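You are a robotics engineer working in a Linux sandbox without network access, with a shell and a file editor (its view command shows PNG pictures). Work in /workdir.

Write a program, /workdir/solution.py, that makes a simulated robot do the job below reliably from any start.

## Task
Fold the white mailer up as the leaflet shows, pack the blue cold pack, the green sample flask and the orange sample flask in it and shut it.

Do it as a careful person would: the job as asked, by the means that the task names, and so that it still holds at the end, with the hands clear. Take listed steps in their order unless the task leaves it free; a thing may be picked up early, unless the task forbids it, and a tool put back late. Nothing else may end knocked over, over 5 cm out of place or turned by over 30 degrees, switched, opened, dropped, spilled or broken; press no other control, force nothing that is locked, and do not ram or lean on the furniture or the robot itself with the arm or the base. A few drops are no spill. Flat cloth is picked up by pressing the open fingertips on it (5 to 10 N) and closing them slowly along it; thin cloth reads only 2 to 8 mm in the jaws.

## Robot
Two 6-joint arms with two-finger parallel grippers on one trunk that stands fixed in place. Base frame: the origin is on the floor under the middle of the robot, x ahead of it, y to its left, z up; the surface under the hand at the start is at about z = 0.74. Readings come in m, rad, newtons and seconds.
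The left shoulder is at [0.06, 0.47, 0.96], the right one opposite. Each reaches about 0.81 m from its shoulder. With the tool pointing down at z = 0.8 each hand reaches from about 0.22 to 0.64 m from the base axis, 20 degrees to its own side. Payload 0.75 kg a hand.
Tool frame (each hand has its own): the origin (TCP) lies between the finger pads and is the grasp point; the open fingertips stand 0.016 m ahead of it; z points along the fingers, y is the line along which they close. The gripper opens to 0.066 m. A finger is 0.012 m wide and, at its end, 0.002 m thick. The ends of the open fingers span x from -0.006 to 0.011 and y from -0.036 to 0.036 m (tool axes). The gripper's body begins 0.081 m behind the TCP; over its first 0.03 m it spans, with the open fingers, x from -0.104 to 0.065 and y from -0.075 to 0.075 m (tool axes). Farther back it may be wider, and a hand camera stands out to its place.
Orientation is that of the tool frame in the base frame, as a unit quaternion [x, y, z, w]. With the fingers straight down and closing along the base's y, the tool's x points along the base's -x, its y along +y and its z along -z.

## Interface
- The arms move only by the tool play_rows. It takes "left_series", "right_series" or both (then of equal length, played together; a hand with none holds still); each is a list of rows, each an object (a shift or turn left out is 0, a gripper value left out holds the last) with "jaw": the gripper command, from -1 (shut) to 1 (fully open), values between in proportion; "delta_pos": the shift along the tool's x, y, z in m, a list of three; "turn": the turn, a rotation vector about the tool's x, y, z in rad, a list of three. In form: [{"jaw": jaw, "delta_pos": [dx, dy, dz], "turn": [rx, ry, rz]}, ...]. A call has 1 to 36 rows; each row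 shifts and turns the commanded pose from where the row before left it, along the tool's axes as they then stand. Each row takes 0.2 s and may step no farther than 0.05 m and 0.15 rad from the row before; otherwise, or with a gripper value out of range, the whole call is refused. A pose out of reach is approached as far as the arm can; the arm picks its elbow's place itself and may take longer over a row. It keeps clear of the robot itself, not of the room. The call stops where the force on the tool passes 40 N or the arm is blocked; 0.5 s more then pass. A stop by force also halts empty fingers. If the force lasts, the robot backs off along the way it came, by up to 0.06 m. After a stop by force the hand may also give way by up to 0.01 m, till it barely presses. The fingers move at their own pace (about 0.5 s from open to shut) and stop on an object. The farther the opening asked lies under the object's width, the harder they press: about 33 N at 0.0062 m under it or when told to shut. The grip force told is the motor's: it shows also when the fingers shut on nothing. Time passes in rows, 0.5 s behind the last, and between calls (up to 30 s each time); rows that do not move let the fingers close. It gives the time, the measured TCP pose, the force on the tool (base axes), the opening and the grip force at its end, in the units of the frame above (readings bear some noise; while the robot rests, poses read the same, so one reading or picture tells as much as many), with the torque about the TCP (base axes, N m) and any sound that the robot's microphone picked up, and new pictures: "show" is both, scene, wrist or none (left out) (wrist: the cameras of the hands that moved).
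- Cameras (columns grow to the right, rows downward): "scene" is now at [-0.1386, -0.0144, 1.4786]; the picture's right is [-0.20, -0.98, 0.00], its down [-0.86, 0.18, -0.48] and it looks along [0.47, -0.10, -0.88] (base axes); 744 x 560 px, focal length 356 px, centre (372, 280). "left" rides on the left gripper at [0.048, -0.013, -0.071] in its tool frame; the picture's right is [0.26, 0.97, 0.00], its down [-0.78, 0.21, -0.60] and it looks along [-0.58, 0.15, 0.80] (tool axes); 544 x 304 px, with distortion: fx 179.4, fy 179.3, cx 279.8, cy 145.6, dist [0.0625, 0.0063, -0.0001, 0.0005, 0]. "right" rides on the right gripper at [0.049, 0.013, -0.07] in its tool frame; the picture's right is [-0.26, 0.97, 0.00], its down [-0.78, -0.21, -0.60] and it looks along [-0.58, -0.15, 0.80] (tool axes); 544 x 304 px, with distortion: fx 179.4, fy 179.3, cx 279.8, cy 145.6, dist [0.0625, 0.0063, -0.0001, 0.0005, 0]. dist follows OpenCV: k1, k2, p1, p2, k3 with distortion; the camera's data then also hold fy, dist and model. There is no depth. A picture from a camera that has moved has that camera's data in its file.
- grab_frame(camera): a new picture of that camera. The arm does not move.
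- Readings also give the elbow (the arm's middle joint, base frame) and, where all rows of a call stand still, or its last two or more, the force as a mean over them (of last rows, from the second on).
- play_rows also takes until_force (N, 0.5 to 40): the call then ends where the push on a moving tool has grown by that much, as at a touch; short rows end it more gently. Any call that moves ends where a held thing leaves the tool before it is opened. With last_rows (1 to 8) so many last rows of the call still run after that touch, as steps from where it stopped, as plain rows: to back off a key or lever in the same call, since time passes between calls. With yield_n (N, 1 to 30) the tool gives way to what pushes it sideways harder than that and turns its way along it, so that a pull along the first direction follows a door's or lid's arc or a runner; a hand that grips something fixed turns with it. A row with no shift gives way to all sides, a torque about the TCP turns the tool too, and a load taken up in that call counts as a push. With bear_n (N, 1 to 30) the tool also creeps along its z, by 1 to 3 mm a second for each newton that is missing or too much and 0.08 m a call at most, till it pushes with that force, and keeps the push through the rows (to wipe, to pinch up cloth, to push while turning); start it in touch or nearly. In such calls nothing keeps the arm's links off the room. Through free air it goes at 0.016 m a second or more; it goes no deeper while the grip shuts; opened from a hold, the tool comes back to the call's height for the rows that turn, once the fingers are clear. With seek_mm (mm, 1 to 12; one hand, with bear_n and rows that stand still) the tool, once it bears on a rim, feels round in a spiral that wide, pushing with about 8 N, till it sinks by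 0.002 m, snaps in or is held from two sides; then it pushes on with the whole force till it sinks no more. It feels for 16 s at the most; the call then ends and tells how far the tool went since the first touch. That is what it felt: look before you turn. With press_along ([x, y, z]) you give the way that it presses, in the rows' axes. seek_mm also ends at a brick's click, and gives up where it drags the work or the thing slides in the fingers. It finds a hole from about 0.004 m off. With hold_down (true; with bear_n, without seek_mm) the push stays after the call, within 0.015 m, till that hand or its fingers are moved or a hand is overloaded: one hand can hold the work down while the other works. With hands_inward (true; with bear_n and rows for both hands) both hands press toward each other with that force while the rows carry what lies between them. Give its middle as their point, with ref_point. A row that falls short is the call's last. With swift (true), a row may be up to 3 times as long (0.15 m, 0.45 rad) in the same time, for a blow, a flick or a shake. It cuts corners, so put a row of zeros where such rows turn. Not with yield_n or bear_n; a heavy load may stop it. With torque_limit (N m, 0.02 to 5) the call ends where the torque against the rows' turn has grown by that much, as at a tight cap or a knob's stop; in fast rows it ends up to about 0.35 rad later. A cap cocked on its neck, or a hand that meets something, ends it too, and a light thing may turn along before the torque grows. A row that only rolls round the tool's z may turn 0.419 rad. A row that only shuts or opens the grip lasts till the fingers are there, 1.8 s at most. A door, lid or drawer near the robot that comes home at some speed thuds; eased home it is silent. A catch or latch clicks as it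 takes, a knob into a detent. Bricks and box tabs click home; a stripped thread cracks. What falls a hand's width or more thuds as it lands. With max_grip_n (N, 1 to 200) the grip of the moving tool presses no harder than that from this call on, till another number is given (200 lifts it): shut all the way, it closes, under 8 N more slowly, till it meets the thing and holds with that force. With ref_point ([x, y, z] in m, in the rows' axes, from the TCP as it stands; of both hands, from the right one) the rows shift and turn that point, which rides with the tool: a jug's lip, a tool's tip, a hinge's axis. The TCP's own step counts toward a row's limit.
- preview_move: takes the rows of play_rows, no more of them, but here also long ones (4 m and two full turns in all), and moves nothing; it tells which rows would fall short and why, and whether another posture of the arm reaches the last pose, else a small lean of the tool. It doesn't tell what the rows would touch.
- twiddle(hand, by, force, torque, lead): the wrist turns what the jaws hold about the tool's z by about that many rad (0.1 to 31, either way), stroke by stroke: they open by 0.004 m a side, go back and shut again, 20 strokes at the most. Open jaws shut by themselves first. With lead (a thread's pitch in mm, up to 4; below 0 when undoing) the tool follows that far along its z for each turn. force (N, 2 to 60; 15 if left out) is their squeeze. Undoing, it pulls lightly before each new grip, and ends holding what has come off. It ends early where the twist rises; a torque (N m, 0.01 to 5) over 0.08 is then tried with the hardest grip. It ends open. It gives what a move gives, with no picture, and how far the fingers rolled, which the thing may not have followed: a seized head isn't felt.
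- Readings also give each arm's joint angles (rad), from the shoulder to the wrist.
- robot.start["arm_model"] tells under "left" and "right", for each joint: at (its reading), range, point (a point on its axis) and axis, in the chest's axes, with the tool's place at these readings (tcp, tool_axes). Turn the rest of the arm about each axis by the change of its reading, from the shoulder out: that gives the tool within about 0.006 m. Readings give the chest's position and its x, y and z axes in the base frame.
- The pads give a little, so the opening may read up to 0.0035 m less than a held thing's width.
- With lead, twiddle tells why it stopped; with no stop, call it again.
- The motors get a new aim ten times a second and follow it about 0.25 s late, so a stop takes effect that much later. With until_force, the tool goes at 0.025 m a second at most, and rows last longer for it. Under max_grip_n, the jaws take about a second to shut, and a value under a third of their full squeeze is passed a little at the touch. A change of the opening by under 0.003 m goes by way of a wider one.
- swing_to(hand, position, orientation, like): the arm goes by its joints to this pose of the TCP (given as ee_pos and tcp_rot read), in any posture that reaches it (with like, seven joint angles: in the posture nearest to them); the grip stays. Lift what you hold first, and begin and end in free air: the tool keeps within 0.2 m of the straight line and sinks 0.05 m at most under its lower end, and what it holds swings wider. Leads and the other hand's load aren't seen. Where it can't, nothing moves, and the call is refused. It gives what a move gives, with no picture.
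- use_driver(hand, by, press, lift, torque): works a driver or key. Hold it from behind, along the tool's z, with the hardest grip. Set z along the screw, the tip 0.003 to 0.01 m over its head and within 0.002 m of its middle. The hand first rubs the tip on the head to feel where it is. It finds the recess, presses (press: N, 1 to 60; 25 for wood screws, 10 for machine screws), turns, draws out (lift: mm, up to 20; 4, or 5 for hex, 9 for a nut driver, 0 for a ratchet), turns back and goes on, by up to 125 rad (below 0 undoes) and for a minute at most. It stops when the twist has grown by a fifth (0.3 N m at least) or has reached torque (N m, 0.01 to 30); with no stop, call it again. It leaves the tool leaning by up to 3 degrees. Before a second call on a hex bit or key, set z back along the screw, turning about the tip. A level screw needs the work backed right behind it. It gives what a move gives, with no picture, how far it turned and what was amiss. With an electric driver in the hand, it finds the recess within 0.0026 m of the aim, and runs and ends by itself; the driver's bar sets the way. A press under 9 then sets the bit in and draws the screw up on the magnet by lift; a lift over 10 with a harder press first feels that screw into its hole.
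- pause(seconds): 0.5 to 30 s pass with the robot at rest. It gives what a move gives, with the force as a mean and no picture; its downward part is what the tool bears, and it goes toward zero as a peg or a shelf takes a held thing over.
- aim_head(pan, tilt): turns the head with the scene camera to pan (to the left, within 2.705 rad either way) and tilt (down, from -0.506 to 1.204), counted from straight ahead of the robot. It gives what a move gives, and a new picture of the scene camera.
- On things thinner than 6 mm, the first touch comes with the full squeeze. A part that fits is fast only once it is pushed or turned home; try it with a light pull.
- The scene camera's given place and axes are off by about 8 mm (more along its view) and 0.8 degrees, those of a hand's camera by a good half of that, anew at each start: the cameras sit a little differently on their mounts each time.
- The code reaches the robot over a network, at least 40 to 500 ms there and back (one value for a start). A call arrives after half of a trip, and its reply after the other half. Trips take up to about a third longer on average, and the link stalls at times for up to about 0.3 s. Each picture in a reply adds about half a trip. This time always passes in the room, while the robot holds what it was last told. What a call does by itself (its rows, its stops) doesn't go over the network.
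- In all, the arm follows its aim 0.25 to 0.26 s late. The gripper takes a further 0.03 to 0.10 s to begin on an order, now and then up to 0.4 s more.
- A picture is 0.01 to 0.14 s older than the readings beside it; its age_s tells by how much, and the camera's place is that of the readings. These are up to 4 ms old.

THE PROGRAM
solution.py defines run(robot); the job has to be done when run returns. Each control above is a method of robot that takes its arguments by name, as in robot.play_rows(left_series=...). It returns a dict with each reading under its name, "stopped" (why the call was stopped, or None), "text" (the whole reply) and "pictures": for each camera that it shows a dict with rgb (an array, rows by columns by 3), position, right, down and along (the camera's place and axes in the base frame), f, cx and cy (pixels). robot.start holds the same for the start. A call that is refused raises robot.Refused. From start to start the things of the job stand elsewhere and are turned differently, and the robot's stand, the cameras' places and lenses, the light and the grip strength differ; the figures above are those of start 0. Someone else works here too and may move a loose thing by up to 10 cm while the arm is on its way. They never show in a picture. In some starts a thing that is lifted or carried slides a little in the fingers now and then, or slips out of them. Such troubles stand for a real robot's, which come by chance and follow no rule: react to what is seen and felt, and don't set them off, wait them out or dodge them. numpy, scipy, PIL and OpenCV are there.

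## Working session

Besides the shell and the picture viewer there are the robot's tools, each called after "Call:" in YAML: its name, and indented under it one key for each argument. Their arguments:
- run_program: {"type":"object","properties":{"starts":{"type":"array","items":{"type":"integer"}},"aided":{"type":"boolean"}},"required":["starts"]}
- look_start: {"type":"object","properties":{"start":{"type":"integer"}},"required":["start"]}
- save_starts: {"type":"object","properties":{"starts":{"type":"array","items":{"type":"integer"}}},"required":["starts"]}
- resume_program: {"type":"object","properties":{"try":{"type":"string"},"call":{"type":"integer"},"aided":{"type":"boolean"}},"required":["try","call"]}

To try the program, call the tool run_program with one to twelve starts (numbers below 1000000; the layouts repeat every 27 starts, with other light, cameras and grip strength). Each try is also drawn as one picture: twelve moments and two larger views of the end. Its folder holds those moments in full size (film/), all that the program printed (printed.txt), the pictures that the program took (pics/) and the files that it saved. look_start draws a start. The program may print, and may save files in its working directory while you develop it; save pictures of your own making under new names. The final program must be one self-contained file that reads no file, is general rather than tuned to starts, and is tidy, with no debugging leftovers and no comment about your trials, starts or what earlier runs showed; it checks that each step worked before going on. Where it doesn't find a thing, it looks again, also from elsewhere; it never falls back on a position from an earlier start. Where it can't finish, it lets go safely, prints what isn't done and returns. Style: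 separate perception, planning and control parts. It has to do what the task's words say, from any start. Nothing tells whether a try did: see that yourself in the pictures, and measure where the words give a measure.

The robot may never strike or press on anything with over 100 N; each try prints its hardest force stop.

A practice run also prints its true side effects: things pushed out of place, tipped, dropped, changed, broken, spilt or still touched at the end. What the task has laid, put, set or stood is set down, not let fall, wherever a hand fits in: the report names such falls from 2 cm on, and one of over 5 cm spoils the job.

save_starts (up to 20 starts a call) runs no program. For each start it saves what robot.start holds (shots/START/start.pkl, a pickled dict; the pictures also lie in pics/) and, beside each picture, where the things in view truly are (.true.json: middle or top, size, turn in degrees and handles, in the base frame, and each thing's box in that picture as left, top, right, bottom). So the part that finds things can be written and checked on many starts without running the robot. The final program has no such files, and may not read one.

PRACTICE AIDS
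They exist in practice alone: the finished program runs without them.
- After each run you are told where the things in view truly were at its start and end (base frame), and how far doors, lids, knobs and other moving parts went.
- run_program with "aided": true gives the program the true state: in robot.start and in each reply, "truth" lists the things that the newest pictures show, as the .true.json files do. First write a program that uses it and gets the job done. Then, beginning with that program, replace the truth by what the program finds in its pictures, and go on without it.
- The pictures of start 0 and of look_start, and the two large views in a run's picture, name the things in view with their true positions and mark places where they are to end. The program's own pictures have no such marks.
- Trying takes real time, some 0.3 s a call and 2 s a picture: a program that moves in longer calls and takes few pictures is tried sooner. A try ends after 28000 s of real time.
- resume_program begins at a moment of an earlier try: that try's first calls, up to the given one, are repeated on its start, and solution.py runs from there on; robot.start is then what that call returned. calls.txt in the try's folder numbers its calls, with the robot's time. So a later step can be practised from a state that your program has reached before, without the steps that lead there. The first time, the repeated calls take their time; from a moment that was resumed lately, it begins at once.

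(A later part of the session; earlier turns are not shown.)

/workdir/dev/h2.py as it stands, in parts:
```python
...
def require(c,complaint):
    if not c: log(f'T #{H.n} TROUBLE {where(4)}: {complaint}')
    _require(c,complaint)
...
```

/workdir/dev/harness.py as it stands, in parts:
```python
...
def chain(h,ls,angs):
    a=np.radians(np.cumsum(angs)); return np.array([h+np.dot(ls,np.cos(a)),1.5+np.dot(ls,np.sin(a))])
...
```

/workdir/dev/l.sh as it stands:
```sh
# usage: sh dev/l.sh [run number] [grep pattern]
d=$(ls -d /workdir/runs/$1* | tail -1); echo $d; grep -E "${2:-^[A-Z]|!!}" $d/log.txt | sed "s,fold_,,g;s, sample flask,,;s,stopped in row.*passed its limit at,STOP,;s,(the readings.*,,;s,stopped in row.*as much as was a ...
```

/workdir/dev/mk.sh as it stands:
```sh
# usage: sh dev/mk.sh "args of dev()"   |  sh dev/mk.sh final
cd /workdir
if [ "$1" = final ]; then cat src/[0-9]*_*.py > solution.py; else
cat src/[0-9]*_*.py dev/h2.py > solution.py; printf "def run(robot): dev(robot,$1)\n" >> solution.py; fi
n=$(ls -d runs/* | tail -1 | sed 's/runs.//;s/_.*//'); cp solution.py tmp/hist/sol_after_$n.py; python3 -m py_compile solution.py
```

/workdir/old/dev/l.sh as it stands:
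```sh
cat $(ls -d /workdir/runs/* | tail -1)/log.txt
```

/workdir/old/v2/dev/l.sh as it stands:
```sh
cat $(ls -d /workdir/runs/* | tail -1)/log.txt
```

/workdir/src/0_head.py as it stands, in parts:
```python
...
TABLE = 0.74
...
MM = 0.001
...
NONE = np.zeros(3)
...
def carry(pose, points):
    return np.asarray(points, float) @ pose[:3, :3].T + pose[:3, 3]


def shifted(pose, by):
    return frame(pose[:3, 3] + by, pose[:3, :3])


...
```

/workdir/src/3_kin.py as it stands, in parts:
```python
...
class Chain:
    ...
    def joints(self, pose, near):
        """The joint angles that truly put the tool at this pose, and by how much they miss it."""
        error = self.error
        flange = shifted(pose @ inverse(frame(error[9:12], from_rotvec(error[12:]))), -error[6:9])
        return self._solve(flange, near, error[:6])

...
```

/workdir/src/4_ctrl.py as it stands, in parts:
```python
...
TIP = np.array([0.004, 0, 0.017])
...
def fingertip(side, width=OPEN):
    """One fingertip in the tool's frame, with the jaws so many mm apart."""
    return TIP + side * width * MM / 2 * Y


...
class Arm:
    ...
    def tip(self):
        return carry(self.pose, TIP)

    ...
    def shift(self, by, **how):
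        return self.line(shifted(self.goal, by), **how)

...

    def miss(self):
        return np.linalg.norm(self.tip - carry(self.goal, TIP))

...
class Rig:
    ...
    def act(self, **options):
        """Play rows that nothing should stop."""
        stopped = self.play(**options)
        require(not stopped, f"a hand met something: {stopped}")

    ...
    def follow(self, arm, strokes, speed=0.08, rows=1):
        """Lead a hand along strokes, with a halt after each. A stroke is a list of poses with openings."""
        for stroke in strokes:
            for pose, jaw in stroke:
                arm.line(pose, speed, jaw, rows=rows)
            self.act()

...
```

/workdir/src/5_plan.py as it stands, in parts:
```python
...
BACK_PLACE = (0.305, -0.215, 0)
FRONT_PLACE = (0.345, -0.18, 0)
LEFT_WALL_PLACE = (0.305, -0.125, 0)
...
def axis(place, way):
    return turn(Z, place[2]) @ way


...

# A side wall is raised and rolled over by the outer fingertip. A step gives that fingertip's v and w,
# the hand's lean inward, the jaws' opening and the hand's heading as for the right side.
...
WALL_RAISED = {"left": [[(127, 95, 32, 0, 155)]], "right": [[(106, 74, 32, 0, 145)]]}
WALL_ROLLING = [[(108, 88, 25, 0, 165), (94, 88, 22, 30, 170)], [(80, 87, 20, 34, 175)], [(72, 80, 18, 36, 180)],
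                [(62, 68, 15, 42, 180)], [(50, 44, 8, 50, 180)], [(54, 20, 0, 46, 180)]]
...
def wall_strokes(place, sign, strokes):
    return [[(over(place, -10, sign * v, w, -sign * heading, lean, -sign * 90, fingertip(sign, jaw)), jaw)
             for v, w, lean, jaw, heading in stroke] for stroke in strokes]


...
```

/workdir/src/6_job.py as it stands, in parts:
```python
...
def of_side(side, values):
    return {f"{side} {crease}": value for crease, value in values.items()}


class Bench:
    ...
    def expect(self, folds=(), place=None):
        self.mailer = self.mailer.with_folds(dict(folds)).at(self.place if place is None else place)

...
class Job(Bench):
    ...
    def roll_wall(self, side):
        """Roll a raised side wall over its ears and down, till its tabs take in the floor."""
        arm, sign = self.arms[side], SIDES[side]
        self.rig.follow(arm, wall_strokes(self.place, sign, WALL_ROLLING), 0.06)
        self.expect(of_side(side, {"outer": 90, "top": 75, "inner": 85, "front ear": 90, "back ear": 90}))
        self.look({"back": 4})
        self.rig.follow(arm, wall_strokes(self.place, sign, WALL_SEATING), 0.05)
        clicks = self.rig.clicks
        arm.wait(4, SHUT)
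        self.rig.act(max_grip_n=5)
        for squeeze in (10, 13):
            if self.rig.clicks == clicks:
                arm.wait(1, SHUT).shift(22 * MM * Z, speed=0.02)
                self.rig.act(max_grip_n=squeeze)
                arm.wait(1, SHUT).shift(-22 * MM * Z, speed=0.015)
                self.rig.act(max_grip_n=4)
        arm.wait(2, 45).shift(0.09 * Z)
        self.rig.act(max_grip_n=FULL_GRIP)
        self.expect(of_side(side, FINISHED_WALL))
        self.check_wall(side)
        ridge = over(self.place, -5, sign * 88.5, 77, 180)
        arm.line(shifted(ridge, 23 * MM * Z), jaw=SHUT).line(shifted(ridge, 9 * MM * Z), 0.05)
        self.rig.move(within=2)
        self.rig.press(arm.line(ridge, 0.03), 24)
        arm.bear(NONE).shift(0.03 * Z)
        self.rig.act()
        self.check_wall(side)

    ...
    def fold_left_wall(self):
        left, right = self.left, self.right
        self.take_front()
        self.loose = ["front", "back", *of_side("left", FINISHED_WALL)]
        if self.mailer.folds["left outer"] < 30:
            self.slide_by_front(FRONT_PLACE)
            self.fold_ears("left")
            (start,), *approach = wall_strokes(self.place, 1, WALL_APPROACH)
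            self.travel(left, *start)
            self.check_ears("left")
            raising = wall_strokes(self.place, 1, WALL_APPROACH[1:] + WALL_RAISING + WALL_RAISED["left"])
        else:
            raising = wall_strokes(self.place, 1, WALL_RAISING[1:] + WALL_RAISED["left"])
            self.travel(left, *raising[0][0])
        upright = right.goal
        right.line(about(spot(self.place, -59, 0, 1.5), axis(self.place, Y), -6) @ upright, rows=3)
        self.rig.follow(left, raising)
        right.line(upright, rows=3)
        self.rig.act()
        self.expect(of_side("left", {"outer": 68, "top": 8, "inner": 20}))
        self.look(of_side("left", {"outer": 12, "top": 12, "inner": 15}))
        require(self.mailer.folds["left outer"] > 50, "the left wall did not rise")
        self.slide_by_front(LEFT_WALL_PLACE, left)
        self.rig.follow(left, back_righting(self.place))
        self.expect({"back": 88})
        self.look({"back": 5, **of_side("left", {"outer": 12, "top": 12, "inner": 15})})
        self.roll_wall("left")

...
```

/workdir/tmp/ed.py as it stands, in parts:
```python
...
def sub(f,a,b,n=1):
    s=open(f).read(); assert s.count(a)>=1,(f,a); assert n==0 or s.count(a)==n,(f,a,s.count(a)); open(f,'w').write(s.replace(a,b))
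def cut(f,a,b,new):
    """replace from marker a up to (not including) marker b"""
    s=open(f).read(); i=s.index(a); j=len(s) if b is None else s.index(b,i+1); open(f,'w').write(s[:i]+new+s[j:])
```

```bash
cd /workdir; sh dev/l.sh 097_start5 '.' 200 | sed -n '/step 2/,/step 3/p' | head -60; echo; sh dev/l.sh 098_start5 '.' 230 | grep -v route | head -50
```

```text
S ck#46 t102 real 98 step 2: fold up the back wall
L #47 t102 back>take_handle>bring_blank (252 -188 12.1) err (-0 -0 0.1) mis 0.0 |
 #48 bring_blank>travel R13 [18 -25 59] e[3 -5 -1] F[1 2 4] w66.2 
L #49 t107 back>take_handle>bring_blank (252 -188 12.2) err (0 -0 -0.2) mis 0.0 |
 #50 take_handle>bring_blank R6 [17 -24 2] e[2 -4 -1] F[0 -2 12] w65.5 
 #51 take_handle>bring_blank R5 [52 -57 2] e[-4 3 -1] F[-8 0 11] w66.1 
L #52 t112 back>take_handle>bring_blank (290 -210 8.5) err (-0 -1 -0.6) mis 0.0 |
 #53 take_handle>bring_blank R2 [32 -38 2] e[-3 2 -1] F[-6 -2 6] w65.6 
L #54 t115 back>take_handle>bring_blank (302 -217 5.8) err (-0 -0 -0.5) mis 0.0 |
 #55 take_handle>bring_blank R1 [25 -30 2] e[0 2 -1] F[1 3 11] w66.0 
L #56 t117 back>take_handle>bring_blank (304 -216 4.9) err (-0 -0 -0.6) mis 0.001 |
 #57 take_handle>bring_blank R1 [24 -30 2] e[0 1 -1] F[-1 3 15] w66.0 
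L #58 t120 back>take_handle>bring_blank (304 -216 4.9) err (-0 -0 -0.4) mis 0.0 |
 #59 flick_left_end>travel L8 [-1 221 46] e[-1 -2 0] F[-4 10 2] w66.3 
 #60 flick_left_end>feel_table L2 [2 221 12] e[2 -2 0] F[0 -2 3] w66.3 
 #61 flick_left_end>feel_table L2 [1 223 5] e[1 0 -1] F[1 0 6] w65.8 
 #62 flick_left_end>feel_table L1 [1 223 5] e[1 0 -1] F[2 -2 11] w66.2 
 #63 take_handle>flick_left_end L1 [0 215 6] e[0 -1 1] F[-7 24 18] w66.3 
 #64 take_handle>flick_left_end L3 [-1 212 23] e[-1 -3 -4] F[1 6 -6] w66.3 
 #65 take_handle>flick_left_end L2 [-1 213 12] e[-1 -3 2] F[-2 10 3] w66.3 
 #66 take_handle>flick_left_end L4 [1 227 8] e[1 1 -3] F[5 -12 -6] w66.3 
L #67 t133 back>take_handle (305 -219 5.0) err (-0 -1 -0.6) mis 0.001 |
 #68 take_handle>feel_table L3 [1 229 20] e[1 1 -1] F[5 -9 -6] w66.3 
 #69 take_handle>feel_table L2 [0 228 16] e[0 0 1] F[2 -3 7] w65.6 
 #70 back>take_handle L2 [1 220 16] e[1 3 1] F[-5 16 13] w65.9 
 #71 back>take_handle L2 [0 217 31] e[0 1 0] F[5 -7 -6] w65.9 
 #72 back>take_handle L2 [0 210 38] e[0 0 2] F[0 -1 3] w65.9 
 #73 take_handle>pinch L4 [0 211 38] e[0 1 2] F[1 -1 2] w2.1 
 #74 take_handle>let_go R5 [24 -32 83] e[1 -3 0] F[0 0 -5] w66.0 
 #75 back>slide_by_handle L5 [20 209 43] e[2 1 2] F[-6 5 5] w1.9 
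L #76 t146 back>slide_by_handle (308 -213 0.6) err (-1 -0 -0.4) Lo=6/5 Lt=11/14 Li=32/30 mis 0.001 |
 #77 back>travel R14 [279 -162 91] e[1 -2 -1] F[-13 2 6] w0.1 
 #78 back L3 [-17 203 77] e[0 0 0] F[5 -7 -6] w1.9 
 #79 back R5 [276 -46 48] e[-2 4 -4] F[12 -1 -7] w0.1 
 #80 back L3 [1 208 37] e[1 5 -4] F[-4 6 4] w1.9 
 #81 back R6 [229 -52 146] e[1 -2 -4] F[13 1 -8] w0.1 
 #82 back R6 [132 -43 195] e[0 1 -2] F[12 0 -6] w0.1 
 #83 back R6 [41 -29 146] e[0 1 0] F[-8 -1 2] w0.1 
L #84 t162 back (304 -208 0.6) err (-2 0 0.2) B=65/9 lid=12/-2 mis 0.006 | Lo=-0 Li=40 Rw=4
T #84 TROUBLE back: the back wall did not rise
 #85 stand_clear>let_go L4 [5 241 84] e[0 0 1] F[4 -6 -4] w26.9 
 #86 stand_clear>let_go R5 [91 -74 155] e[1 -1 1] F[-11 0 2] w25.0 
 #87 rest>travel L9 [19 411 217] e[-1 3 -3] F[-1 -1 -6] w65.9 
  route rest>travel right legs 2 lack 1 ends [-1, 40] 0.4s
 #88 rest>travel R23 [52 -244 209] e[-2 -1 -1] F[1 -1 4] w66.1 
L #89 t176  (304 -221 1.3) err (-2 -1 0.2) Lo=7/nan Lt=-0/nan Li=15/20 B=7/nan lid=-10/nan mis 0.002 | Rw=4
 #90 take_handle>travel L8 [2 235 67] e[2 -1 2] F[1 -1 3] w65.9 
 #91 take_handle>feel_table L2 [1 229 22] e[1 1 1] F[-4 6 4] w65.9 
 #92 take_handle>feel_table L2 [1 227 16] e[1 -1 1] F[-2 3 6] w65.1 
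 #93 back>take_handle L2 [1 219 16] e[1 2 0] F[-3 8 4] w65.9 
 #94 back>take_handle L2 [-3 213 33] e[-3 -3 2] F[5 -7 -5] w65.8 
 #95 back>take_handle L2 [-1 208 39] e[-1 -2 3] F[2 -3 4] w65.8 
 #96 take_handle>pinch L4 [-1 209 37] e[-1 -1 1] F[0 -1 5] w1.8 
 #97 back>slide_by_handle L4 [6 210 42] e[0 -1 1] F[-6 6 6] w1.9 
L #98 t190 back>slide_by_handle (304 -217 -2.1) err (1 -1 -0.2) Lo=1/2 Lt=13/9 Li=34/38 mis 0.001 |
 #99 back>travel R17 [278 -159 90] e[0 1 -2] F[-11 3 5] w0.0 
 #100 back L3 [-24 206 76] e[-1 -1 -1] F[4 -8 -6] w1.8 
 #101 back R5 [277 -46 51] e[-1 4 -1] F[9 -1 -4] w0.0 
 #102 back L3 [-7 212 39] e[0 5 -2] F[-6 8 7] w1.9 
 #103 back R6 [228 -51 146] e[0 -1 -4] F[11 0 -8] w0.0 

/workdir/runs/098_start5
S resumed /workdir/runs/097_start5/key046.pkl 0.0008
S ck#46 t0 real 45 step 2: fold up the back wall
L #47 t0 back>take_handle>bring_blank (252 -188 12.1) err (-0 -0 0.1) mis 0.0 |
 #48 bring_blank>travel R13 [18 -25 59] e[3 -5 -1] F[1 0 2] w66.0 (252 -188 12.4)
L #49 t105 back>take_handle>bring_blank (252 -188 12.2) err (0 -0 -0.2) mis 0.0 |
 #50 take_handle>bring_blank R6 [17 -24 2] e[2 -4 -1] F[1 -2 13] w65.6 (252 -188 12.4)
 #51 take_handle>bring_blank R5 [21 -27 2] e[-4 3 -1] F[-7 -2 9] w66.0 (290 -210 9.7)
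L #52 t110 back>take_handle>bring_blank (290 -210 9.3) err (-0 -1 -0.4) mis 0.0 |
 #53 take_handle>bring_blank R2 [23 -26 2] e[-3 3 -1] F[-8 -1 11] w65.9 (301 -219 8.1)
L #54 t112 back>take_handle>bring_blank (301 -219 7.8) err (-0 -0 -0.4) mis 0.0 |
 #55 take_handle>bring_blank R2 [23 -27 3] e[-2 1 0] F[-6 -3 12] w65.8 (302 -219 7.7)
L #56 t115 back>take_handle>bring_blank (302 -220 7.1) err (-0 -1 -0.5) mis 0.0 |
 #57 take_handle>bring_blank R1 [22 -27 2] e[-3 -1 -1] F[-4 -3 10] w65.9 (303 -219 7.1)
L #58 t117 back>take_handle>bring_blank (303 -219 6.4) err (-0 -0 -0.6) mis 0.0 |
 #59 take_handle>bring_blank R1 [22 -27 2] e[-2 -1 -1] F[-1 -1 17] w65.9 (304 -219 6.8)
L #60 t119 back>take_handle>bring_blank (303 -219 6.4) err (-0 -0 -0.4) mis 0.0 |
 #61 flick_left_end>travel L8 [1 223 46] e[0 1 0] F[-5 10 2] w66.0 (304 -219 6.8)
 #62 flick_left_end>feel_table L2 [2 223 13] e[1 1 1] F[1 -2 4] w66.0 (304 -219 6.8)
 #63 flick_left_end>feel_table L2 [2 223 5] e[1 1 -1] F[-1 0 8] w66.0 (304 -219 6.8)
 #64 take_handle>flick_left_end L1 [1 214 5] e[0 -2 0] F[-7 26 13] w66.1 (304 -219 6.9)
 #65 take_handle>flick_left_end L3 [0 213 21] e[-1 -2 -6] F[0 7 -6] w66.0 (304 -219 6.9) Lo=2 Lt=4 Li=4
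 #66 take_handle>flick_left_end L2 [0 214 10] e[-1 -2 0] F[-1 11 4] w66.0 (304 -219 6.9) Lt=2 Li=2
 #67 take_handle>flick_left_end L4 [3 226 8] e[2 0 -3] F[4 -11 -4] w66.0 (304 -219 6.9)
L #68 t131 back>take_handle (303 -219 6.4) err (-0 -0 -0.4) mis 0.0 |
 #69 take_handle>feel_table L3 [3 226 20] e[2 -1 -1] F[4 -9 -6] w66.0 (304 -219 6.9)
 #70 take_handle>feel_table L2 [2 227 16] e[1 0 1] F[0 -2 8] w65.2 (304 -219 6.9)
 #71 back>take_handle L2 [3 220 16] e[2 4 0] F[-5 14 13] w66.1 (304 -219 6.9)
 #72 back>take_handle L2 [2 215 30] e[1 -1 -1] F[4 -7 -6] w66.1 (304 -219 6.9) Lo=4 Lt=3 Li=2
 #73 back>take_handle L2 [1 209 37] e[0 -1 1] F[1 -2 2] w66.1 (304 -219 6.9) Lo=6 Lt=4 Li=3
 #74 take_handle>pinch L4 [2 208 38] e[1 -1 2] F[0 -3 0] w2.2 (304 -218 6.8) Lo=7 Lt=13 Li=16
 #75 take_handle>let_go R5 [24 -29 82] e[0 -1 -1] F[-1 -1 -6] w65.9 (304 -217 6.9) Lo=6 Lt=14 Li=19
 #76 back>slide_by_handle L5 [3 201 42] e[2 0 1] F[-6 6 5] w2.1 (307 -211 1.0) Lo=6 Lt=14 Li=29
L #77 t145 back>slide_by_handle (307 -211 0.7) err (-0 -0 -0.3) Lo=6/6 Lt=11/14 Li=32/29 mis 0.001 |
 #78 back>travel R15 [276 -162 91] e[0 0 -1] F[-12 3 6] w0.0 (308 -212 1.1) Lo=6 Lt=14 Li=30
 #79 back L3 [-8 202 76] e[0 0 -1] F[5 -7 -6] w2.1 (300 -212 1.1) tilt 16 Lo=8 Lt=12 Li=30
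 #80 back R5 [281 -49 47] e[-3 4 -5] F[13 -1 -8] w0.0 (301 -210 0.9) tilt 15 Lo=8 Lt=12 Li=29 Rw=2
 #81 back L3 [3 201 35] e[1 5 -6] F[-6 5 4] w2.1 (302 -206 -0.4) tilt 9 B=10 LFe=7 LBe=2 Lo=6 Lt=13 Li=39 lid=4 Rw=10
 #82 back R6 [238 -49 146] e[1 -2 -4] F[13 1 -8] w0.0 (299 -206 -1.2) tilt 8 B=27 LFe=5 Lo=4 Lt=12 Li=41 lid=11 Rw=4
 #83 back R6 [145 -47 197] e[4 -2 0] F[10 0 -6] w0.0 (299 -207 -1.1) tilt 4 B=58 LFe=4 LBe=-2 Lo=4 Lt=10 Li=40 lid=10 Rw=4
 #84 back R6 [52 -33 147] e[2 0 1] F[-8 -2 4] w0.0 (299 -207 -1.1) B=90 Lt=10 Li=40 lid=7 Rw=4
L #85 t162 back (296 -206 -1.0) err (-3 0 0.1) B=89/90 lid=7/7 mis 0.001 | Lo=0 Li=40 Rw=4
 #86 back>overbend_back R15 [15 -18 47] e[7 -3 2] F[9 4 0] w0.0 (298 -207 -1.4) B=135 Lt=10 Li=40 Rw=4
 #87 back>overbend_back R4 [12 -17 44] e[-2 -3 -1] F[7 0 7] w0.0 (292 -207 -2.5) B=139 LBe=-6 RBe=-6 Lt=10 Li=40 Rw=4
 #88 back>overbend_back R4 [8 -17 40] e[-10 -4 -5] F[11 0 14] w0.0 (288 -207 -3.5) B=144 LBe=-14 RBe=-14 Lt=10 Li=40 Rw=4
 #89 back>overbend_back R4 [6 -17 36] e[-14 -4 -9] F[14 0 18] w0.0 (286 -207 -3.9) B=148 LBe=-25 RBe=-25 Lt=9 Li=40 Rw=4
 #90 back>overbend_back R4 [4 -16 33] e[-20 -3 -12] F[13 0 20] w0.0 (282 -207 -4.8) B=151 LBe=-35 RBe=-35 Lt=9 Li=41 lid=-2 Rw=4
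 #91 back>overbend_back R4 [2 -16 30] e[-25 -4 -15] F[14 2 18] w0.0 (279 -207 -5.4) B=154 LBe=-48 RBe=-48 Lt=9 Li=41 lid=-8 Rw=4
 #92 back>overbend_back R4 [0 -16 25] e[-28 -4 -20] F[17 4 15] w0.0 (278 -207 -5.5) B=159 LBe=-64 RBe=-64 Lt=9 Li=41 lid=-16 Rw=4
 #93 back>overbend_back R4 [-1 -16 22] e[-37 -7 -23] F[12 0 21] w0.0 (270 -208 -6.9) B=162 LBe=-75 RBe=-75 Lt=9 Li=40 lid=-25 Rw=-4
```

```bash
cd /workdir; sh dev/l.sh 097_start13 '.' 190 | sed -n '/step 5/,/step 6/p' | grep -v -E 'ears|route' | head -75
```

```text
 #180 takeW>travel L2 [-12 90 101] e[0 0 -4] F[9 -16 -2] w39.9 
L #181 t335 rightW>takeW (306 -118 1.5) err (0 -0 -0.0) mis 0.0 | Li=85
 #182 rightW>takeW L4 [-12 89 50] e[0 -1 2] F[1 -2 3] w39.9 
 #183 takeW>pinch L2 [-14 90 45] e[-2 0 -3] F[-1 3 2] w8.7 
 #184 rightW>let_go R5 [-56 -83 96] e[-1 -3 -4] F[3 4 -4] w26.7 
 #185 rightW>travel R4 [-60 -182 128] e[-2 -2 -2] F[5 5 -2] w26.7 
 #186 rightW>slide_byW L5 [1 129 45] e[-2 0 -3] F[5 -10 6] w8.7 
L #187 t346 rightW>slide_byW (344 -72 17.6) err (0 -1 -0.1) mis 0.0 | F=85 Li=86
 #199 rightW>travel R5 [-76 -252 129] e[-2 1 -1] F[7 1 -3] w0.1 
 #200 rightW>slide_byW L4 [16 102 45] e[0 2 -3] F[4 -7 -1] w8.7 
L #201 t375 rightW>slide_byW (346 -60 2.9) err (-0 -1 -0.1) mis 0.0 | F=85 Li=87
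 #203 rightW L3 [-13 97 47] e[0 1 -1] F[6 -11 -4] w8.7 
 #204 rightW R6 [-12 -274 14] e[-2 1 -1] F[-4 1 4] w0.1 
 #205 rightW R3 [-11 -230 12] e[-1 -2 -3] F[3 -2 -3] w0.1 
 #206 rightW L4 [-12 93 45] e[1 3 -3] F[-6 12 4] w8.7 R4 [-11 -218 34] e[-1 -3 -2] F[6 -1 -7] w0.1 
 #207 rightW R3 [-10 -190 51] e[0 -5 -1] F[-1 -3 -6] w0.1 
 #208 rightW R2 [-8 -165 53] e[2 -5 -1] F[-1 -2 -3] w0.1 
 #209 rightW R2 [-9 -145 54] e[1 -4 -1] F[0 -2 -4] w0.1 
 #210 rightW R3 [-8 -128 64] e[2 -5 -3] F[1 -1 -5] w0.1 
 #211 rightW R3 [-8 -111 71] e[2 -5 -3] F[1 -3 -4] w0.1 
L #212 t390 rightW (348 -57 3.4) err (1 -1 0.3) Ro=76/77 Rt=10/8 Ri=4/5 mis 0.0 | F=85 RFe=88 RBe=88 Li=87
 #213 rightW>rollW R4 [-11 -113 79] e[2 -5 -3] F[-6 -6 2] w30.0 
 #214 rightW>rollW R2 [-8 -109 77] e[3 -13 -4] F[-7 -13 6] w33.3 
 #215 rightW>rollW R1 [-1 -110 69] e[9 -21 -5] F[-6 -16 6] w34.5 
 #216 rightW>rollW R2 [7 -106 69] e[17 -24 6] F[-10 -26 23] w39.8 
 #217 rightW>rollW R2 [17 -106 69] e[27 -31 28] F[6 4 0] w49.4  !! STOP 46 N 
T #217 TROUBLE rightW>rollW: a hand met something: STOP 46 N 
 #218 stand_clear>let_go L4 [-5 101 101] e[-3 0 -4] F[1 1 -5] w33.6 
 #219 stand_clear>let_go R4 [11 -119 124] e[-4 0 -3] F[0 0 -6] w66.3 
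 #220 rest>travel L21 [-16 257 219] e[-3 -1 -1] F[6 -7 0] w65.8 
 #221 rest>travel R26 [-13 -392 210] e[-2 1 0] F[8 0 0] w66.3 
L #222 t413  (366 18 -0.7) err (1 -1 0.0) Ro=46/nan Rt=10/nan Ri=4/nan RFe=75/nan RBe=84/nan mis 0.0 | F=85 Lt=92 Li=87
 #223 takeW>travel L22 [-13 89 104] e[-1 -1 -1] F[-4 5 1] w39.7 
L #224 t420 rightW>takeW (366 18 -0.6) err (1 -1 0.2) mis 0.0 | F=85 Lt=92 Li=87
 #225 rightW>takeW L4 [-13 87 48] e[-1 -3 0] F[0 -2 2] w39.7 
 #226 takeW>pinch L2 [-13 87 47] e[-1 -3 -1] F[2 -3 4] w8.7 
 #227 rightW>slide_byW L7 [-39 12 47] e[-2 2 -1] F[-4 9 8] w8.7 
L #228 t427 rightW>slide_byW (345 -59 2.8) err (1 -1 0.1) mis 0.0 | F=85 RFe=81 Li=88
 #229 rightW>travel R15 [-12 -184 52] e[-2 1 0] F[2 -1 4] w0.0 
 #230 rightW R1 [-12 -185 51] e[-2 0 -1] F[-2 -1 0] w0.0 
 #231 rightW R2 [-12 -159 55] e[-2 1 1] F[-1 -1 -6] w0.0 
 #232 rightW R2 [-12 -141 55] e[-2 0 0] F[0 -2 -5] w0.0 
 #233 rightW R3 [-11 -124 66] e[-1 -1 -1] F[0 -2 -5] w0.0 
 #234 rightW R3 [-11 -108 72] e[-1 -2 -2] F[-1 -1 -5] w0.0 
L #235 t438 rightW (346 -60 3.3) err (1 -2 0.4) Ro=82/82 Rt=7/8 Ri=4/5 mis 0.0 | F=85 RFe=88 RBe=88 Li=88
 #236 rightW>rollW R4 [-14 -110 80] e[-1 -2 -2] F[-6 -6 1] w29.8 
 #237 rightW>rollW R2 [-10 -106 79] e[1 -10 -2] F[-7 -13 5] w32.8 
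 #238 rightW>rollW R1 [-7 -100 74] e[3 -11 0] F[-6 -12 8] w35.3 
 #239 rightW>rollW R2 [-8 -84 64] e[2 -2 1] F[-4 -7 5] w42.3 
 #240 rightW>rollW R2 [-11 -74 40] e[-1 1 -1] F[-5 -5 4] w50.6 
 #241 rightW>rollW R2 [-11 -77 19] e[-1 0 -1] F[-4 -6 3] w46.8 
L #242 t448 rightW>rollW (347 -58 3.8) err (1 -0 0.4) B=87/87 mis 0.0 | F=85 Li=88 Rt=94 Ri=57
 #243 rightW>rollW R2 [-14 -87 23] e[-4 1 -3] F[6 8 -5] w39.8 
 #244 rightW>rollW R2 [-13 -97 30] e[-3 2 -4] F[0 1 -5] w50.1 
 #245 rightW>rollW R2 [-12 -99 16] e[-2 2 -1] F[-1 2 4] w62.2 
 #246 rightW>rollW R4 [-15 -94 14] e[-5 7 -3] F[-3 2 1] w27.8 
 #247 rightW>rollW R7 [-15 -98 34] e[-5 3 -5] F[1 4 -7] w13.7 
 #248 rightW>rollW R9 [-11 -98 19] e[-1 3 2] F[2 4 8] w10.3 
 #249 rightW>rollW R7 [-13 -99 34] e[-3 2 -5] F[2 6 -8] w8.5 
 #250 rightW>rollW R9 [-12 -98 19] e[-2 3 2] F[-1 2 10] w9.0 
 #251 rightW>rollW R5 [-12 -102 102] e[-2 -1 -5] F[-1 0 -5] w44.7 
L #252 t471 rightW>rollW>checkW (345 -64 3.8) err (1 1 0.2) Ro=90/90 Rt=84/75 Ri=95/104 mis 0.0 | F=85 Li=88
 #253 rightW>rollW R3 [-6 -90 84] e[-1 -1 -2] F[0 2 3] w0.4 
 #254 rightW>rollW R1 [-6 -89 84] e[-1 0 -2] F[-2 -1 -2] w0.4 
 #255 rightW>rollW R1 [-4 -88 86] e[1 1 0] F[2 4 -4] w0.4 
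 #256 rightW>rollW R2 [-4 -88 79] e[1 1 2] F[1 1 3] w0.4 
 #257 rightW>rollW R1 [-4 -89 77] e[1 0 0] F[2 2 13] w0.4  !! heard: click, click
 #258 rightW>rollW R1 [-4 -89 76] e[1 0 -1] F[0 1 20] w0.4 
 #259 rightW>rollW R1 [-4 -89 76] e[1 0 -1] F[-1 -1 22] w0.4 
 #260 rightW>rollW R3 [-5 -90 106] e[0 -1 -1] F[0 0 -4] w0.4 
L #261 t480 rightW>rollW>checkW (345 -65 4.0) err (1 -0 0.6) Ro=91/90 Rt=84/91 Ri=95/88 mis 0.0 | F=85 Li=88
 #262 rightW>let_go L5 [-15 94 114] e[-5 -1 -4] F[-1 0 -6] w33.6 
 #263 rest>travel L21 [-8 266 219] e[-2 0 -1] F[7 -7 1] w65.8 
S ck#264 t490 real 573 step 6: pack the blue cold pack
```

```bash
cd /workdir; sh dev/l.sh 097_start13 '.' 220 | sed -n '/step 3/,/step 5/p' | grep -v -E 'route' | cut -c1-200 | head -75
```

```text
S ck#100 t192 real 204 step 3: fold up the front wall
 #101 front>travel R20 [40 -242 191] e[0 -2 1] F[7 0 0] w65.9 
 #102 front>slide_by_handle L5 [47 236 44] e[0 -1 3] F[-1 0 5] w1.7 
L #103 t198 front>slide_by_handle (336 -177 -2.2) err (0 -1 0.4) Lo=7/6 Lt=13/8 Li=31/34 mis 0.001 |
 #104 front>travel R6 [-80 -171 202] e[0 -1 2] F[5 2 1] w65.9 
 #105 front L5 [26 204 65] e[1 1 3] F[-9 7 2] w1.7 R5 [-107 -62 147] e[1 -4 -2] F[1 -7 0] w65.9 
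 #106 front R5 [-97 -59 94] e[-26 -1 8] F[0 2 6] w65.4  !! right (row 3: the arm would meet the robot's body; short by 0.008 m and 0.0 rad)
 #107 front R2 [-71 -64 82] e[0 -6 -4] F[-2 1 -6] w65.6 
 #108 front>pinch R3 [-70 -62 84] e[1 -4 -2] F[0 1 -1] w2.4 
 #109 front L4 [18 204 58] e[1 1 1] F[9 -6 -5] w1.7 R4 [-71 -62 74] e[1 -4 -1] F[-4 -5 4] w2.2 
 #110 front L4 [10 205 50] e[0 2 -1] F[8 -6 -6] w1.7 R4 [-68 -61 60] e[0 -3 -3] F[-5 -3 7] w2.0 
 #111 front L4 [3 204 42] e[1 2 1] F[8 -6 -6] w1.8 R4 [-58 -61 41] e[0 -3 -2] F[-5 -3 4] w1.8 
 #112 front L1 [2 204 41] e[0 2 0] F[6 -6 -5] w1.8 
 #113 front R7 [-60 -60 41] e[-2 -2 -2] F[5 6 -1] w3.6 
 #114 front>pinch R2 [-59 -61 41] e[-1 -3 -2] F[3 6 1] w2.0 
 #115 front>let_go L4 [1 231 77] e[0 0 1] F[5 -7 -6] w26.9 
 #116 front>settle_front R2 [-59 -65 40] e[-1 -7 -3] F[2 3 3] w2.0 
L #117 t221 front>settle_front (334 -179 -0.3) err (1 -1 0.6) F=92/90 B=85/87 Li=1/20 mis 0.001 | LBe=-27 Lo=0 Lt=-0
S ck#118 t223 real 245 step 4: fold the left wall over its ears
 #119 ears>travel L14 [-88 183 69] e[0 1 1] F[1 -1 -5] w0.0 
 #120 leftW>ears L5 [-87 125 29] e[1 3 1] F[-3 10 3] w0.0 
 #121 leftW>ears L9 [-18 97 27] e[-2 2 -1] F[-7 12 4] w0.0 
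 #122 leftW>ears L5 [-29 57 28] e[9 5 0] F[-4 13 4] w0.0 
 #123 leftW>ears L9 [-13 161 66] e[-1 0 -2] F[6 -8 -4] w0.0 
 #124 ears>travel L4 [97 172 67] e[0 1 0] F[-8 7 4] w0.0 
 #125 leftW>ears L5 [97 111 27] e[0 0 0] F[-9 9 4] w0.0 
 #126 leftW>ears L6 [51 133 25] e[2 1 -2] F[10 -8 -7] w0.0 
 #127 leftW>ears L6 [21 92 27] e[5 3 0] F[-5 11 5] w0.0 
 #128 leftW>ears L7 [19 176 67] e[0 -1 0] F[7 -7 -5] w0.0 
 #129 ears>travel L14 [46 191 84] e[1 0 2] F[-2 6 2] w0.0 
 #130 leftW>ears L5 [45 133 41] e[0 2 -1] F[-4 11 3] w0.0 
 #131 leftW>ears L6 [22 91 32] e[6 4 2] F[-4 12 5] w0.0 
 #132 leftW>ears L4 [33 56 28] e[-1 2 -2] F[-8 16 4] w0.0 
 #133 leftW>ears L10 [13 165 74] e[0 -1 -2] F[4 -11 -5] w0.0 
 #134 leftW>travel L13 [-10 274 131] e[0 -1 1] F[7 -6 -3] w0.0 
L #135 t261 leftW>check_ears (331 -182 0.2) err (-0 -2 1.0) LFe=63/67 LBe=67/nan B=77/78 Li=-2/20 mis 0.0 | RBe=-26
 #136 leftW L8 [-11 274 17] e[-1 -1 2] F[-5 3 5] w0.0 R8 [-63 -59 37] e[-3 -8 -7] F[5 3 1] w2.0 
 #137 leftW L3 [0 239 14] e[10 11 -1] F[-7 16 7] w0.0 
 #138 leftW L2 [2 221 39] e[12 6 3] F[0 9 0] w0.0 
 #139 leftW L3 [-7 186 58] e[3 1 6] F[-4 8 3] w0.0 
 #140 leftW L2 [-3 168 51] e[7 8 -3] F[-4 13 4] w0.0 
 #141 leftW L2 [-2 146 59] e[8 5 4] F[-6 16 10] w0.0 
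 #142 leftW L3 [-1 126 72] e[9 3 5] F[-5 12 7] w0.0 
 #143 leftW L4 [-9 130 89] e[1 3 -6] F[3 -1 -5] w0.0 
 #144 leftW R3 [-60 -59 37] e[-5 -8 -6] F[-8 -7 13] w2.1 
L #145 t275 leftW (332 -181 -2.1) err (1 -0 -0.2) Lo=67/67 Lt=8/nan Li=20/24 mis 0.003 | LFe=89 LBe=83 RBe=-27
 #146 leftW>slide_by_front L7 [-49 182 93] e[0 1 -2] F[6 -9 -3] w0.0 R7 [-80 -10 37] e[1 -10 -6] F[-3 -8 11] w2.2 
L #147 t279 leftW>slide_by_front (311 -127 -0.7) err (1 -0 -0.1) mis 0.006 | LFe=89 LBe=83 RBe=-27 Li=24
 #148 leftW L12 [66 153 99] e[-1 1 -1] F[-8 6 4] w66.1 
 #149 leftW L3 [68 113 110] e[1 3 -2] F[-6 9 2] w66.1 
 #150 leftW L3 [24 112 111] e[4 2 -1] F[9 -7 -4] w66.1 
 #151 leftW L1 [20 114 112] e[9 4 0] F[8 -7 -3] w66.1 
 #152 leftW L5 [32 155 97] e[-1 -1 -1] F[7 -7 -6] w66.1 
 #153 leftW L3 [1 157 91] e[1 1 -1] F[5 -5 -6] w0.0 
 #154 leftW L9 [-11 130 85] e[-1 2 -1] F[-4 9 2] w0.0 
L #155 t292 leftW (309 -124 0.5) err (1 -0 -0.3) B=91/91 Lo=67/67 Lt=4/nan Li=20/27 mis 0.004 | LFe=89 LBe=88
 #156 leftW>rollW L3 [-9 110 83] e[4 2 1] F[-4 10 3] w30.1 
 #157 leftW>rollW L2 [-7 102 81] e[4 6 0] F[-5 16 4] w33.1 
 #158 leftW>rollW L1 [-3 93 78] e[7 4 4] F[-4 13 5] w35.9 
 #159 leftW>rollW L2 [-4 84 67] e[6 2 4] F[-5 10 5] w41.9 
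 #160 leftW>rollW L2 [-9 74 43] e[1 -1 2] F[-6 11 3] w50.2 
 #161 leftW>rollW L2 [-9 76 21] e[1 -1 1] F[-5 15 3] w45.9 
L #162 t302 leftW>rollW (311 -125 -0.5) err (1 -0 0.1) B=91/90 mis 0.0 | Li=62
 #163 leftW>rollW L2 [-13 86 21] e[-3 -2 -5] F[7 -19 -5] w40.1 
 #164 leftW>rollW L2 [-12 97 30] e[-2 -2 -4] F[-3 8 -2] w50.6 
 #165 leftW>rollW L2 [-11 97 19] e[-1 -4 2] F[0 -2 3] w61.8 
 #166 leftW>rollW L4 [-17 93 15] e[-7 -8 -2] F[-1 -5 0] w36.9 
 #167 leftW>rollW L7 [-16 95 32] e[-6 -6 -7] F[3 -14 -3] w19.8 
 #168 leftW>rollW L9 [-14 94 26] e[-4 -7 9] F[-2 3 10] w17.8 
 #169 leftW>rollW L7 [-14 99 30] e[-4 -2 -9] F[0 -4 -6] w9.1 
 #170 leftW>rollW L9 [-12 97 23] e[-2 -4 6] F[-2 1 9] w9.7  !! heard: click, click
 #171 leftW>rollW L5 [-10 102 101] e[0 1 -6] F[0 -1 -5] w45.7 
L #172 t324 leftW>rollW>checkW (306 -117 1.3) err (0 0 -0.3) Lo=90/90 Lt=84/80 Li=95/99 mis 0.0 |
 #173 leftW>rollW L3 [-5 88 86] e[0 -1 0] F[1 -4 2] w0.0 
 #174 leftW>rollW L2 [-5 88 78] e[0 -1 1] F[-1 -3 5] w0.0 
```

```bash
cd /workdir; sed -n '/^class Tracker/,$p' src/2b_track.py; cat tmp/ed.py
```

```text
class Tracker:
    """Follows the mailer's place and folds in the scene camera's pictures."""

    def __init__(self, view, arms, palette, blank):
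        """Note from a view of the flat blank what else in the room looks like card."""
        self.palette, self.clutter = palette, False
        self.clutter = grown(grown(self.evidence(view, arms) > 0.5, -1) & ~grown(silhouette(view, blank), 6), 5)

    def evidence(self, view, arms):
        hidden = grown(cover(view, [PLATE, *arms]), 2)
        return np.where(hidden | self.clutter, 0, self.palette.card(view)).astype(np.float32)

    def locate(self, view, arms, guess, doubts):
        """The mailer as the view shows it, and the share of the card that this leaves unexplained.

        doubts tells how far the guess may be off: in mm under "place", else in degrees by crease.
        """
        evidence, creases = self.evidence(view, arms), list(guess.folds)
        slack = doubts.get("place", 6)
        spread = np.array([slack * MM, slack * MM, slack / 2.5] + [doubts.get(crease, 1.2) for crease in creases])
        first = np.r_[guess.place, [guess.folds[crease] for crease in creases]]

        def build(state):
            return Mailer(state[:3], zip(creases, state[3:]))

        def score(state):
            return total(evidence, silhouette(view, build(state))) - 8 * np.square((state - first) / spread).sum()

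        state = climb(score, first, spread, spread > np.r_[3 * MM, 3 * MM, 1, [4] * len(creases)])
        for reach in (4, 2.5, 2):
            state = self._fit_rims(view, evidence, build, state, first, spread, reach)
        mailer = build(state)
        return mailer, self.misfit(evidence, silhouette(view, mailer))

    @staticmethod
    def misfit(evidence, inside):
        missing = (evidence[grown(inside, -2)] < -0.5).sum()
        extra = (grown(evidence > 0.5, -1) & grown(inside, 25) & ~grown(inside, 2)).sum()
        return (missing + extra) / max((evidence[inside > 0] > 0.5).sum(), 1)

    def _fit_rims(self, view, evidence, build, state, first, spread, reach):
        """Move the state so that the panels' visible rims fall on the picture's edges."""
        mailer, eye = build(state), view.pose[:3, 3]
        facing = {panel: np.sign(carry(inverse(mailer.pose(panel)), eye)[2]) for panel in PANELS}

        def rims(mailer, lift=1.0):
            return np.vstack([carry(mailer.pose(panel), RIMS[panel][0] + lift * facing[panel] * CARD / 2 * Z)
                              for panel in PANELS])

        outward = np.vstack([RIMS[panel][1] @ mailer.pose(panel)[:3, :3].T for panel in PANELS])
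        upward = np.vstack([np.tile(mailer.pose(panel)[:3, 2], (len(RIMS[panel][0]), 1)) for panel in PANELS])
        points, tangents = rims(mailer), np.cross(outward, upward)
        pixels, normals = image_normals(view, points, tangents, outward)
        away = unit(np.cross(tangents, points - eye))
        away *= np.sign((away * outward).sum(1))[:, None]
        facing_us = abs((unit(points - eye) * upward).sum(1)) > 0.12
        visible = (mailer.first_hits(eye, points - 5 * MM * away) > 0.96) & (mailer.first_hits(eye, points) > 0.992)
        behind = np.minimum(*(mailer.first_hits(eye, points + step * MM * away) for step in (5, 11)))

        offsets = np.arange(-reach - 3, reach + 3.1, 0.5)
        lines = pixels[:, None] + offsets[:, None] * normals[:, None]
        pale, kind = sample(view.pale, lines), np.nan_to_num(sample(evidence, lines))
        drop = np.nan_to_num(pale[:, 4:-8] - pale[:, 8:-4])
        on_card, beyond = kind[:, :-12] > 0.3, kind[:, 12:]
        alone = np.isinf(behind)
        strength = np.where(alone[:, None], drop * (beyond < -0.3), abs(drop) * (beyond > 0.3)) * on_card
        offset, strength = best_offsets(strength, offsets[6:-6], reach)
        trust = np.where(alone, 1, 0.4 * (behind > 1.012)) * (visible & facing_us & (strength > 0.06 * self.palette.white.min()))
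        edges, lift = pixels + offset[:, None] * normals, np.where(alone, 1, 0)[:, None]

        def misses(state):
            mailer = build(state)
            return ((edges - view.project(lift * rims(mailer) + (1 - lift) * rims(mailer, 0))) * normals).sum(1)

        slopes = np.stack([misses(state) - misses(state + step) for step in np.diag(spread) * 0.01], 1) * 100
        for _ in range(4):
            miss = misses(state)
            weight = trust / (max(0.5, reach / 4) ** 2 + miss ** 2) / 4
            pull = slopes.T @ (weight * miss) - (state - first) / spread
            state = state + spread * np.linalg.solve(slopes.T @ (weight[:, None] * slopes) + np.eye(len(state)), pull)
        return state
import re
def sub(f,a,b,n=1):
    s=open(f).read(); assert s.count(a)>=1,(f,a); assert n==0 or s.count(a)==n,(f,a,s.count(a)); open(f,'w').write(s.replace(a,b))
def cut(f,a,b,new):
    """replace from marker a up to (not including) marker b"""
    s=open(f).read(); i=s.index(a); j=len(s) if b is None else s.index(b,i+1); open(f,'w').write(s[:i]+new+s[j:])
```

```bash
cd /workdir; cat > tmp/e.py <<'E'
import sys; sys.path.insert(0,'tmp')
from ed import *
P,J='src/5_plan.py','src/6_job.py'
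sub(P,"FRONT_PLACE = (0.345, -0.18, 0)","FRONT_PLACE = (0.353, -0.18, 0)")
sub(P,"# A side wall is raised and rolled over by the outer fingertip. A step gives","# A side wall is raised and rolled over by the fingertip that ends up inside the box. A step gives")
sub(P,"""WALL_ROLLING = [[(108, 88, 25, 0, 165), (94, 88, 22, 30, 170)], [(80, 87, 20, 34, 175)], [(72, 80, 18, 36, 180)],""",
"""WALL_ROLLING = [[(108, 90, 25, 0, 165), (94, 90, 22, 30, 170)], [(80, 89, 20, 34, 175)], [(72, 81, 18, 36, 180)],""")
sub(J,"""        self.rig.follow(arm, wall_strokes(self.place, sign, WALL_ROLLING), 0.06)
""","""        for stroke in wall_strokes(self.place, sign, WALL_ROLLING):
            self.rig.follow(arm, [stroke], 0.06)
            for _ in range(3):
                lag = carry(arm.goal, TIP) - arm.tip
                if arm.tip[2] > TABLE + 70 * MM and (lag[2] > 2 * MM or np.linalg.norm(lag) > 10 * MM):
                    arm.aim_higher(4 * MM)
                    self.rig.act()
            require(arm.miss() < 16 * MM, f"the {side} wall does not roll over")
""")
sub('src/4_ctrl.py',"""    def miss(self):""","""    def aim_higher(self, by):
        \"\"\"Queue a lift of the motors' aim that leaves the goal as it is.\"\"\"
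        higher = self.chain.joints(shifted(self.goal, by * Z), self.goal_q)[0]
        self.sent_q = self.aim_q = self.aim_q - (higher - self.goal_q)
        return self.shift(NONE)

    def miss(self):""")
sub(J,"axis(self.place, Y), -6) @ upright","axis(self.place, Y), -11) @ upright")
E
python3 tmp/e.py; sh dev/mk.sh "watch=('fold_left_wall',)"; python3 dev/dry.py 13 2>&1 | tail -15
```

```text
S ck#20 t36 real 3 step 2: fold up the back wall
X singular/limit left fold_back [1.02, 0.51, 1.9, 1.4, 0.22, -0.36]
X singular/limit left fold_back [1.07, 0.47, 1.94, 1.61, 0.12, -0.59]
X singular/limit left fold_back [1.02, 0.51, 1.9, 1.4, 0.22, -0.36]
S ck#60 t99 real 5 step 3: fold up the front wall
S ck#74 t122 real 6 step 4: fold the left wall over its ears
S ck#127 t214 real 9 step 5: fold the right wall over its ears
S ck#177 t297 real 12 step 6: pack the blue cold pack
I drag the blue cold pack left (415 115 11.0) (380 -20 11.0)
S ck#197 t345 real 16 step 7: pack the green sample flask
I drag the green sample flask left (520 50 -65.0) (380 -20 -65.0)
S ck#212 t383 real 20 step 8: pack the orange sample flask
S ck#225 t415 real 22 step 9: fold the lid's wings
S ck#247 t456 real 23 step 10: tuck the flap in and shut the lid
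S END ck#273 t508 real 25 -
```

```bash
cd /workdir; cat > tmp/e.py <<'E'
import sys; sys.path.insert(0,'tmp')
from ed import *
P,J='src/5_plan.py','src/6_job.py'
cut('src/4_ctrl.py',"    def aim_higher","    def miss(self)","")
cut(J,"        for stroke in wall_strokes(self.place, sign, WALL_ROLLING):","        self.expect(of_side(side, {\"outer\": 90, \"top\": 75","""        for index, stroke in enumerate(wall_strokes(self.place, sign, WALL_ROLLING)):
            self.rig.follow(arm, [stroke], 0.06)
            for _ in range(3):
                if index < 3 and arm.miss() > 10 * MM:
                    arm.shift(4 * MM * Z)
                    self.rig.act()
            require(arm.miss() < 18 * MM, f"the {side} wall does not roll over")
""")
sub(P,"""WALL_ROLLING = [[(108, 90, 25, 0, 165), (94, 90, 22, 30, 170)], [(80, 89, 20, 34, 175)], [(72, 81, 18, 36, 180)],""",
"""WALL_ROLLING = [[(108, 94, 25, 0, 165), (94, 91, 22, 30, 170)], [(80, 89, 20, 34, 175)], [(72, 81, 18, 36, 180)],""")
E
python3 tmp/e.py; sh dev/mk.sh "watch=('fold_left_wall',)"
```

```text
(no output)
```

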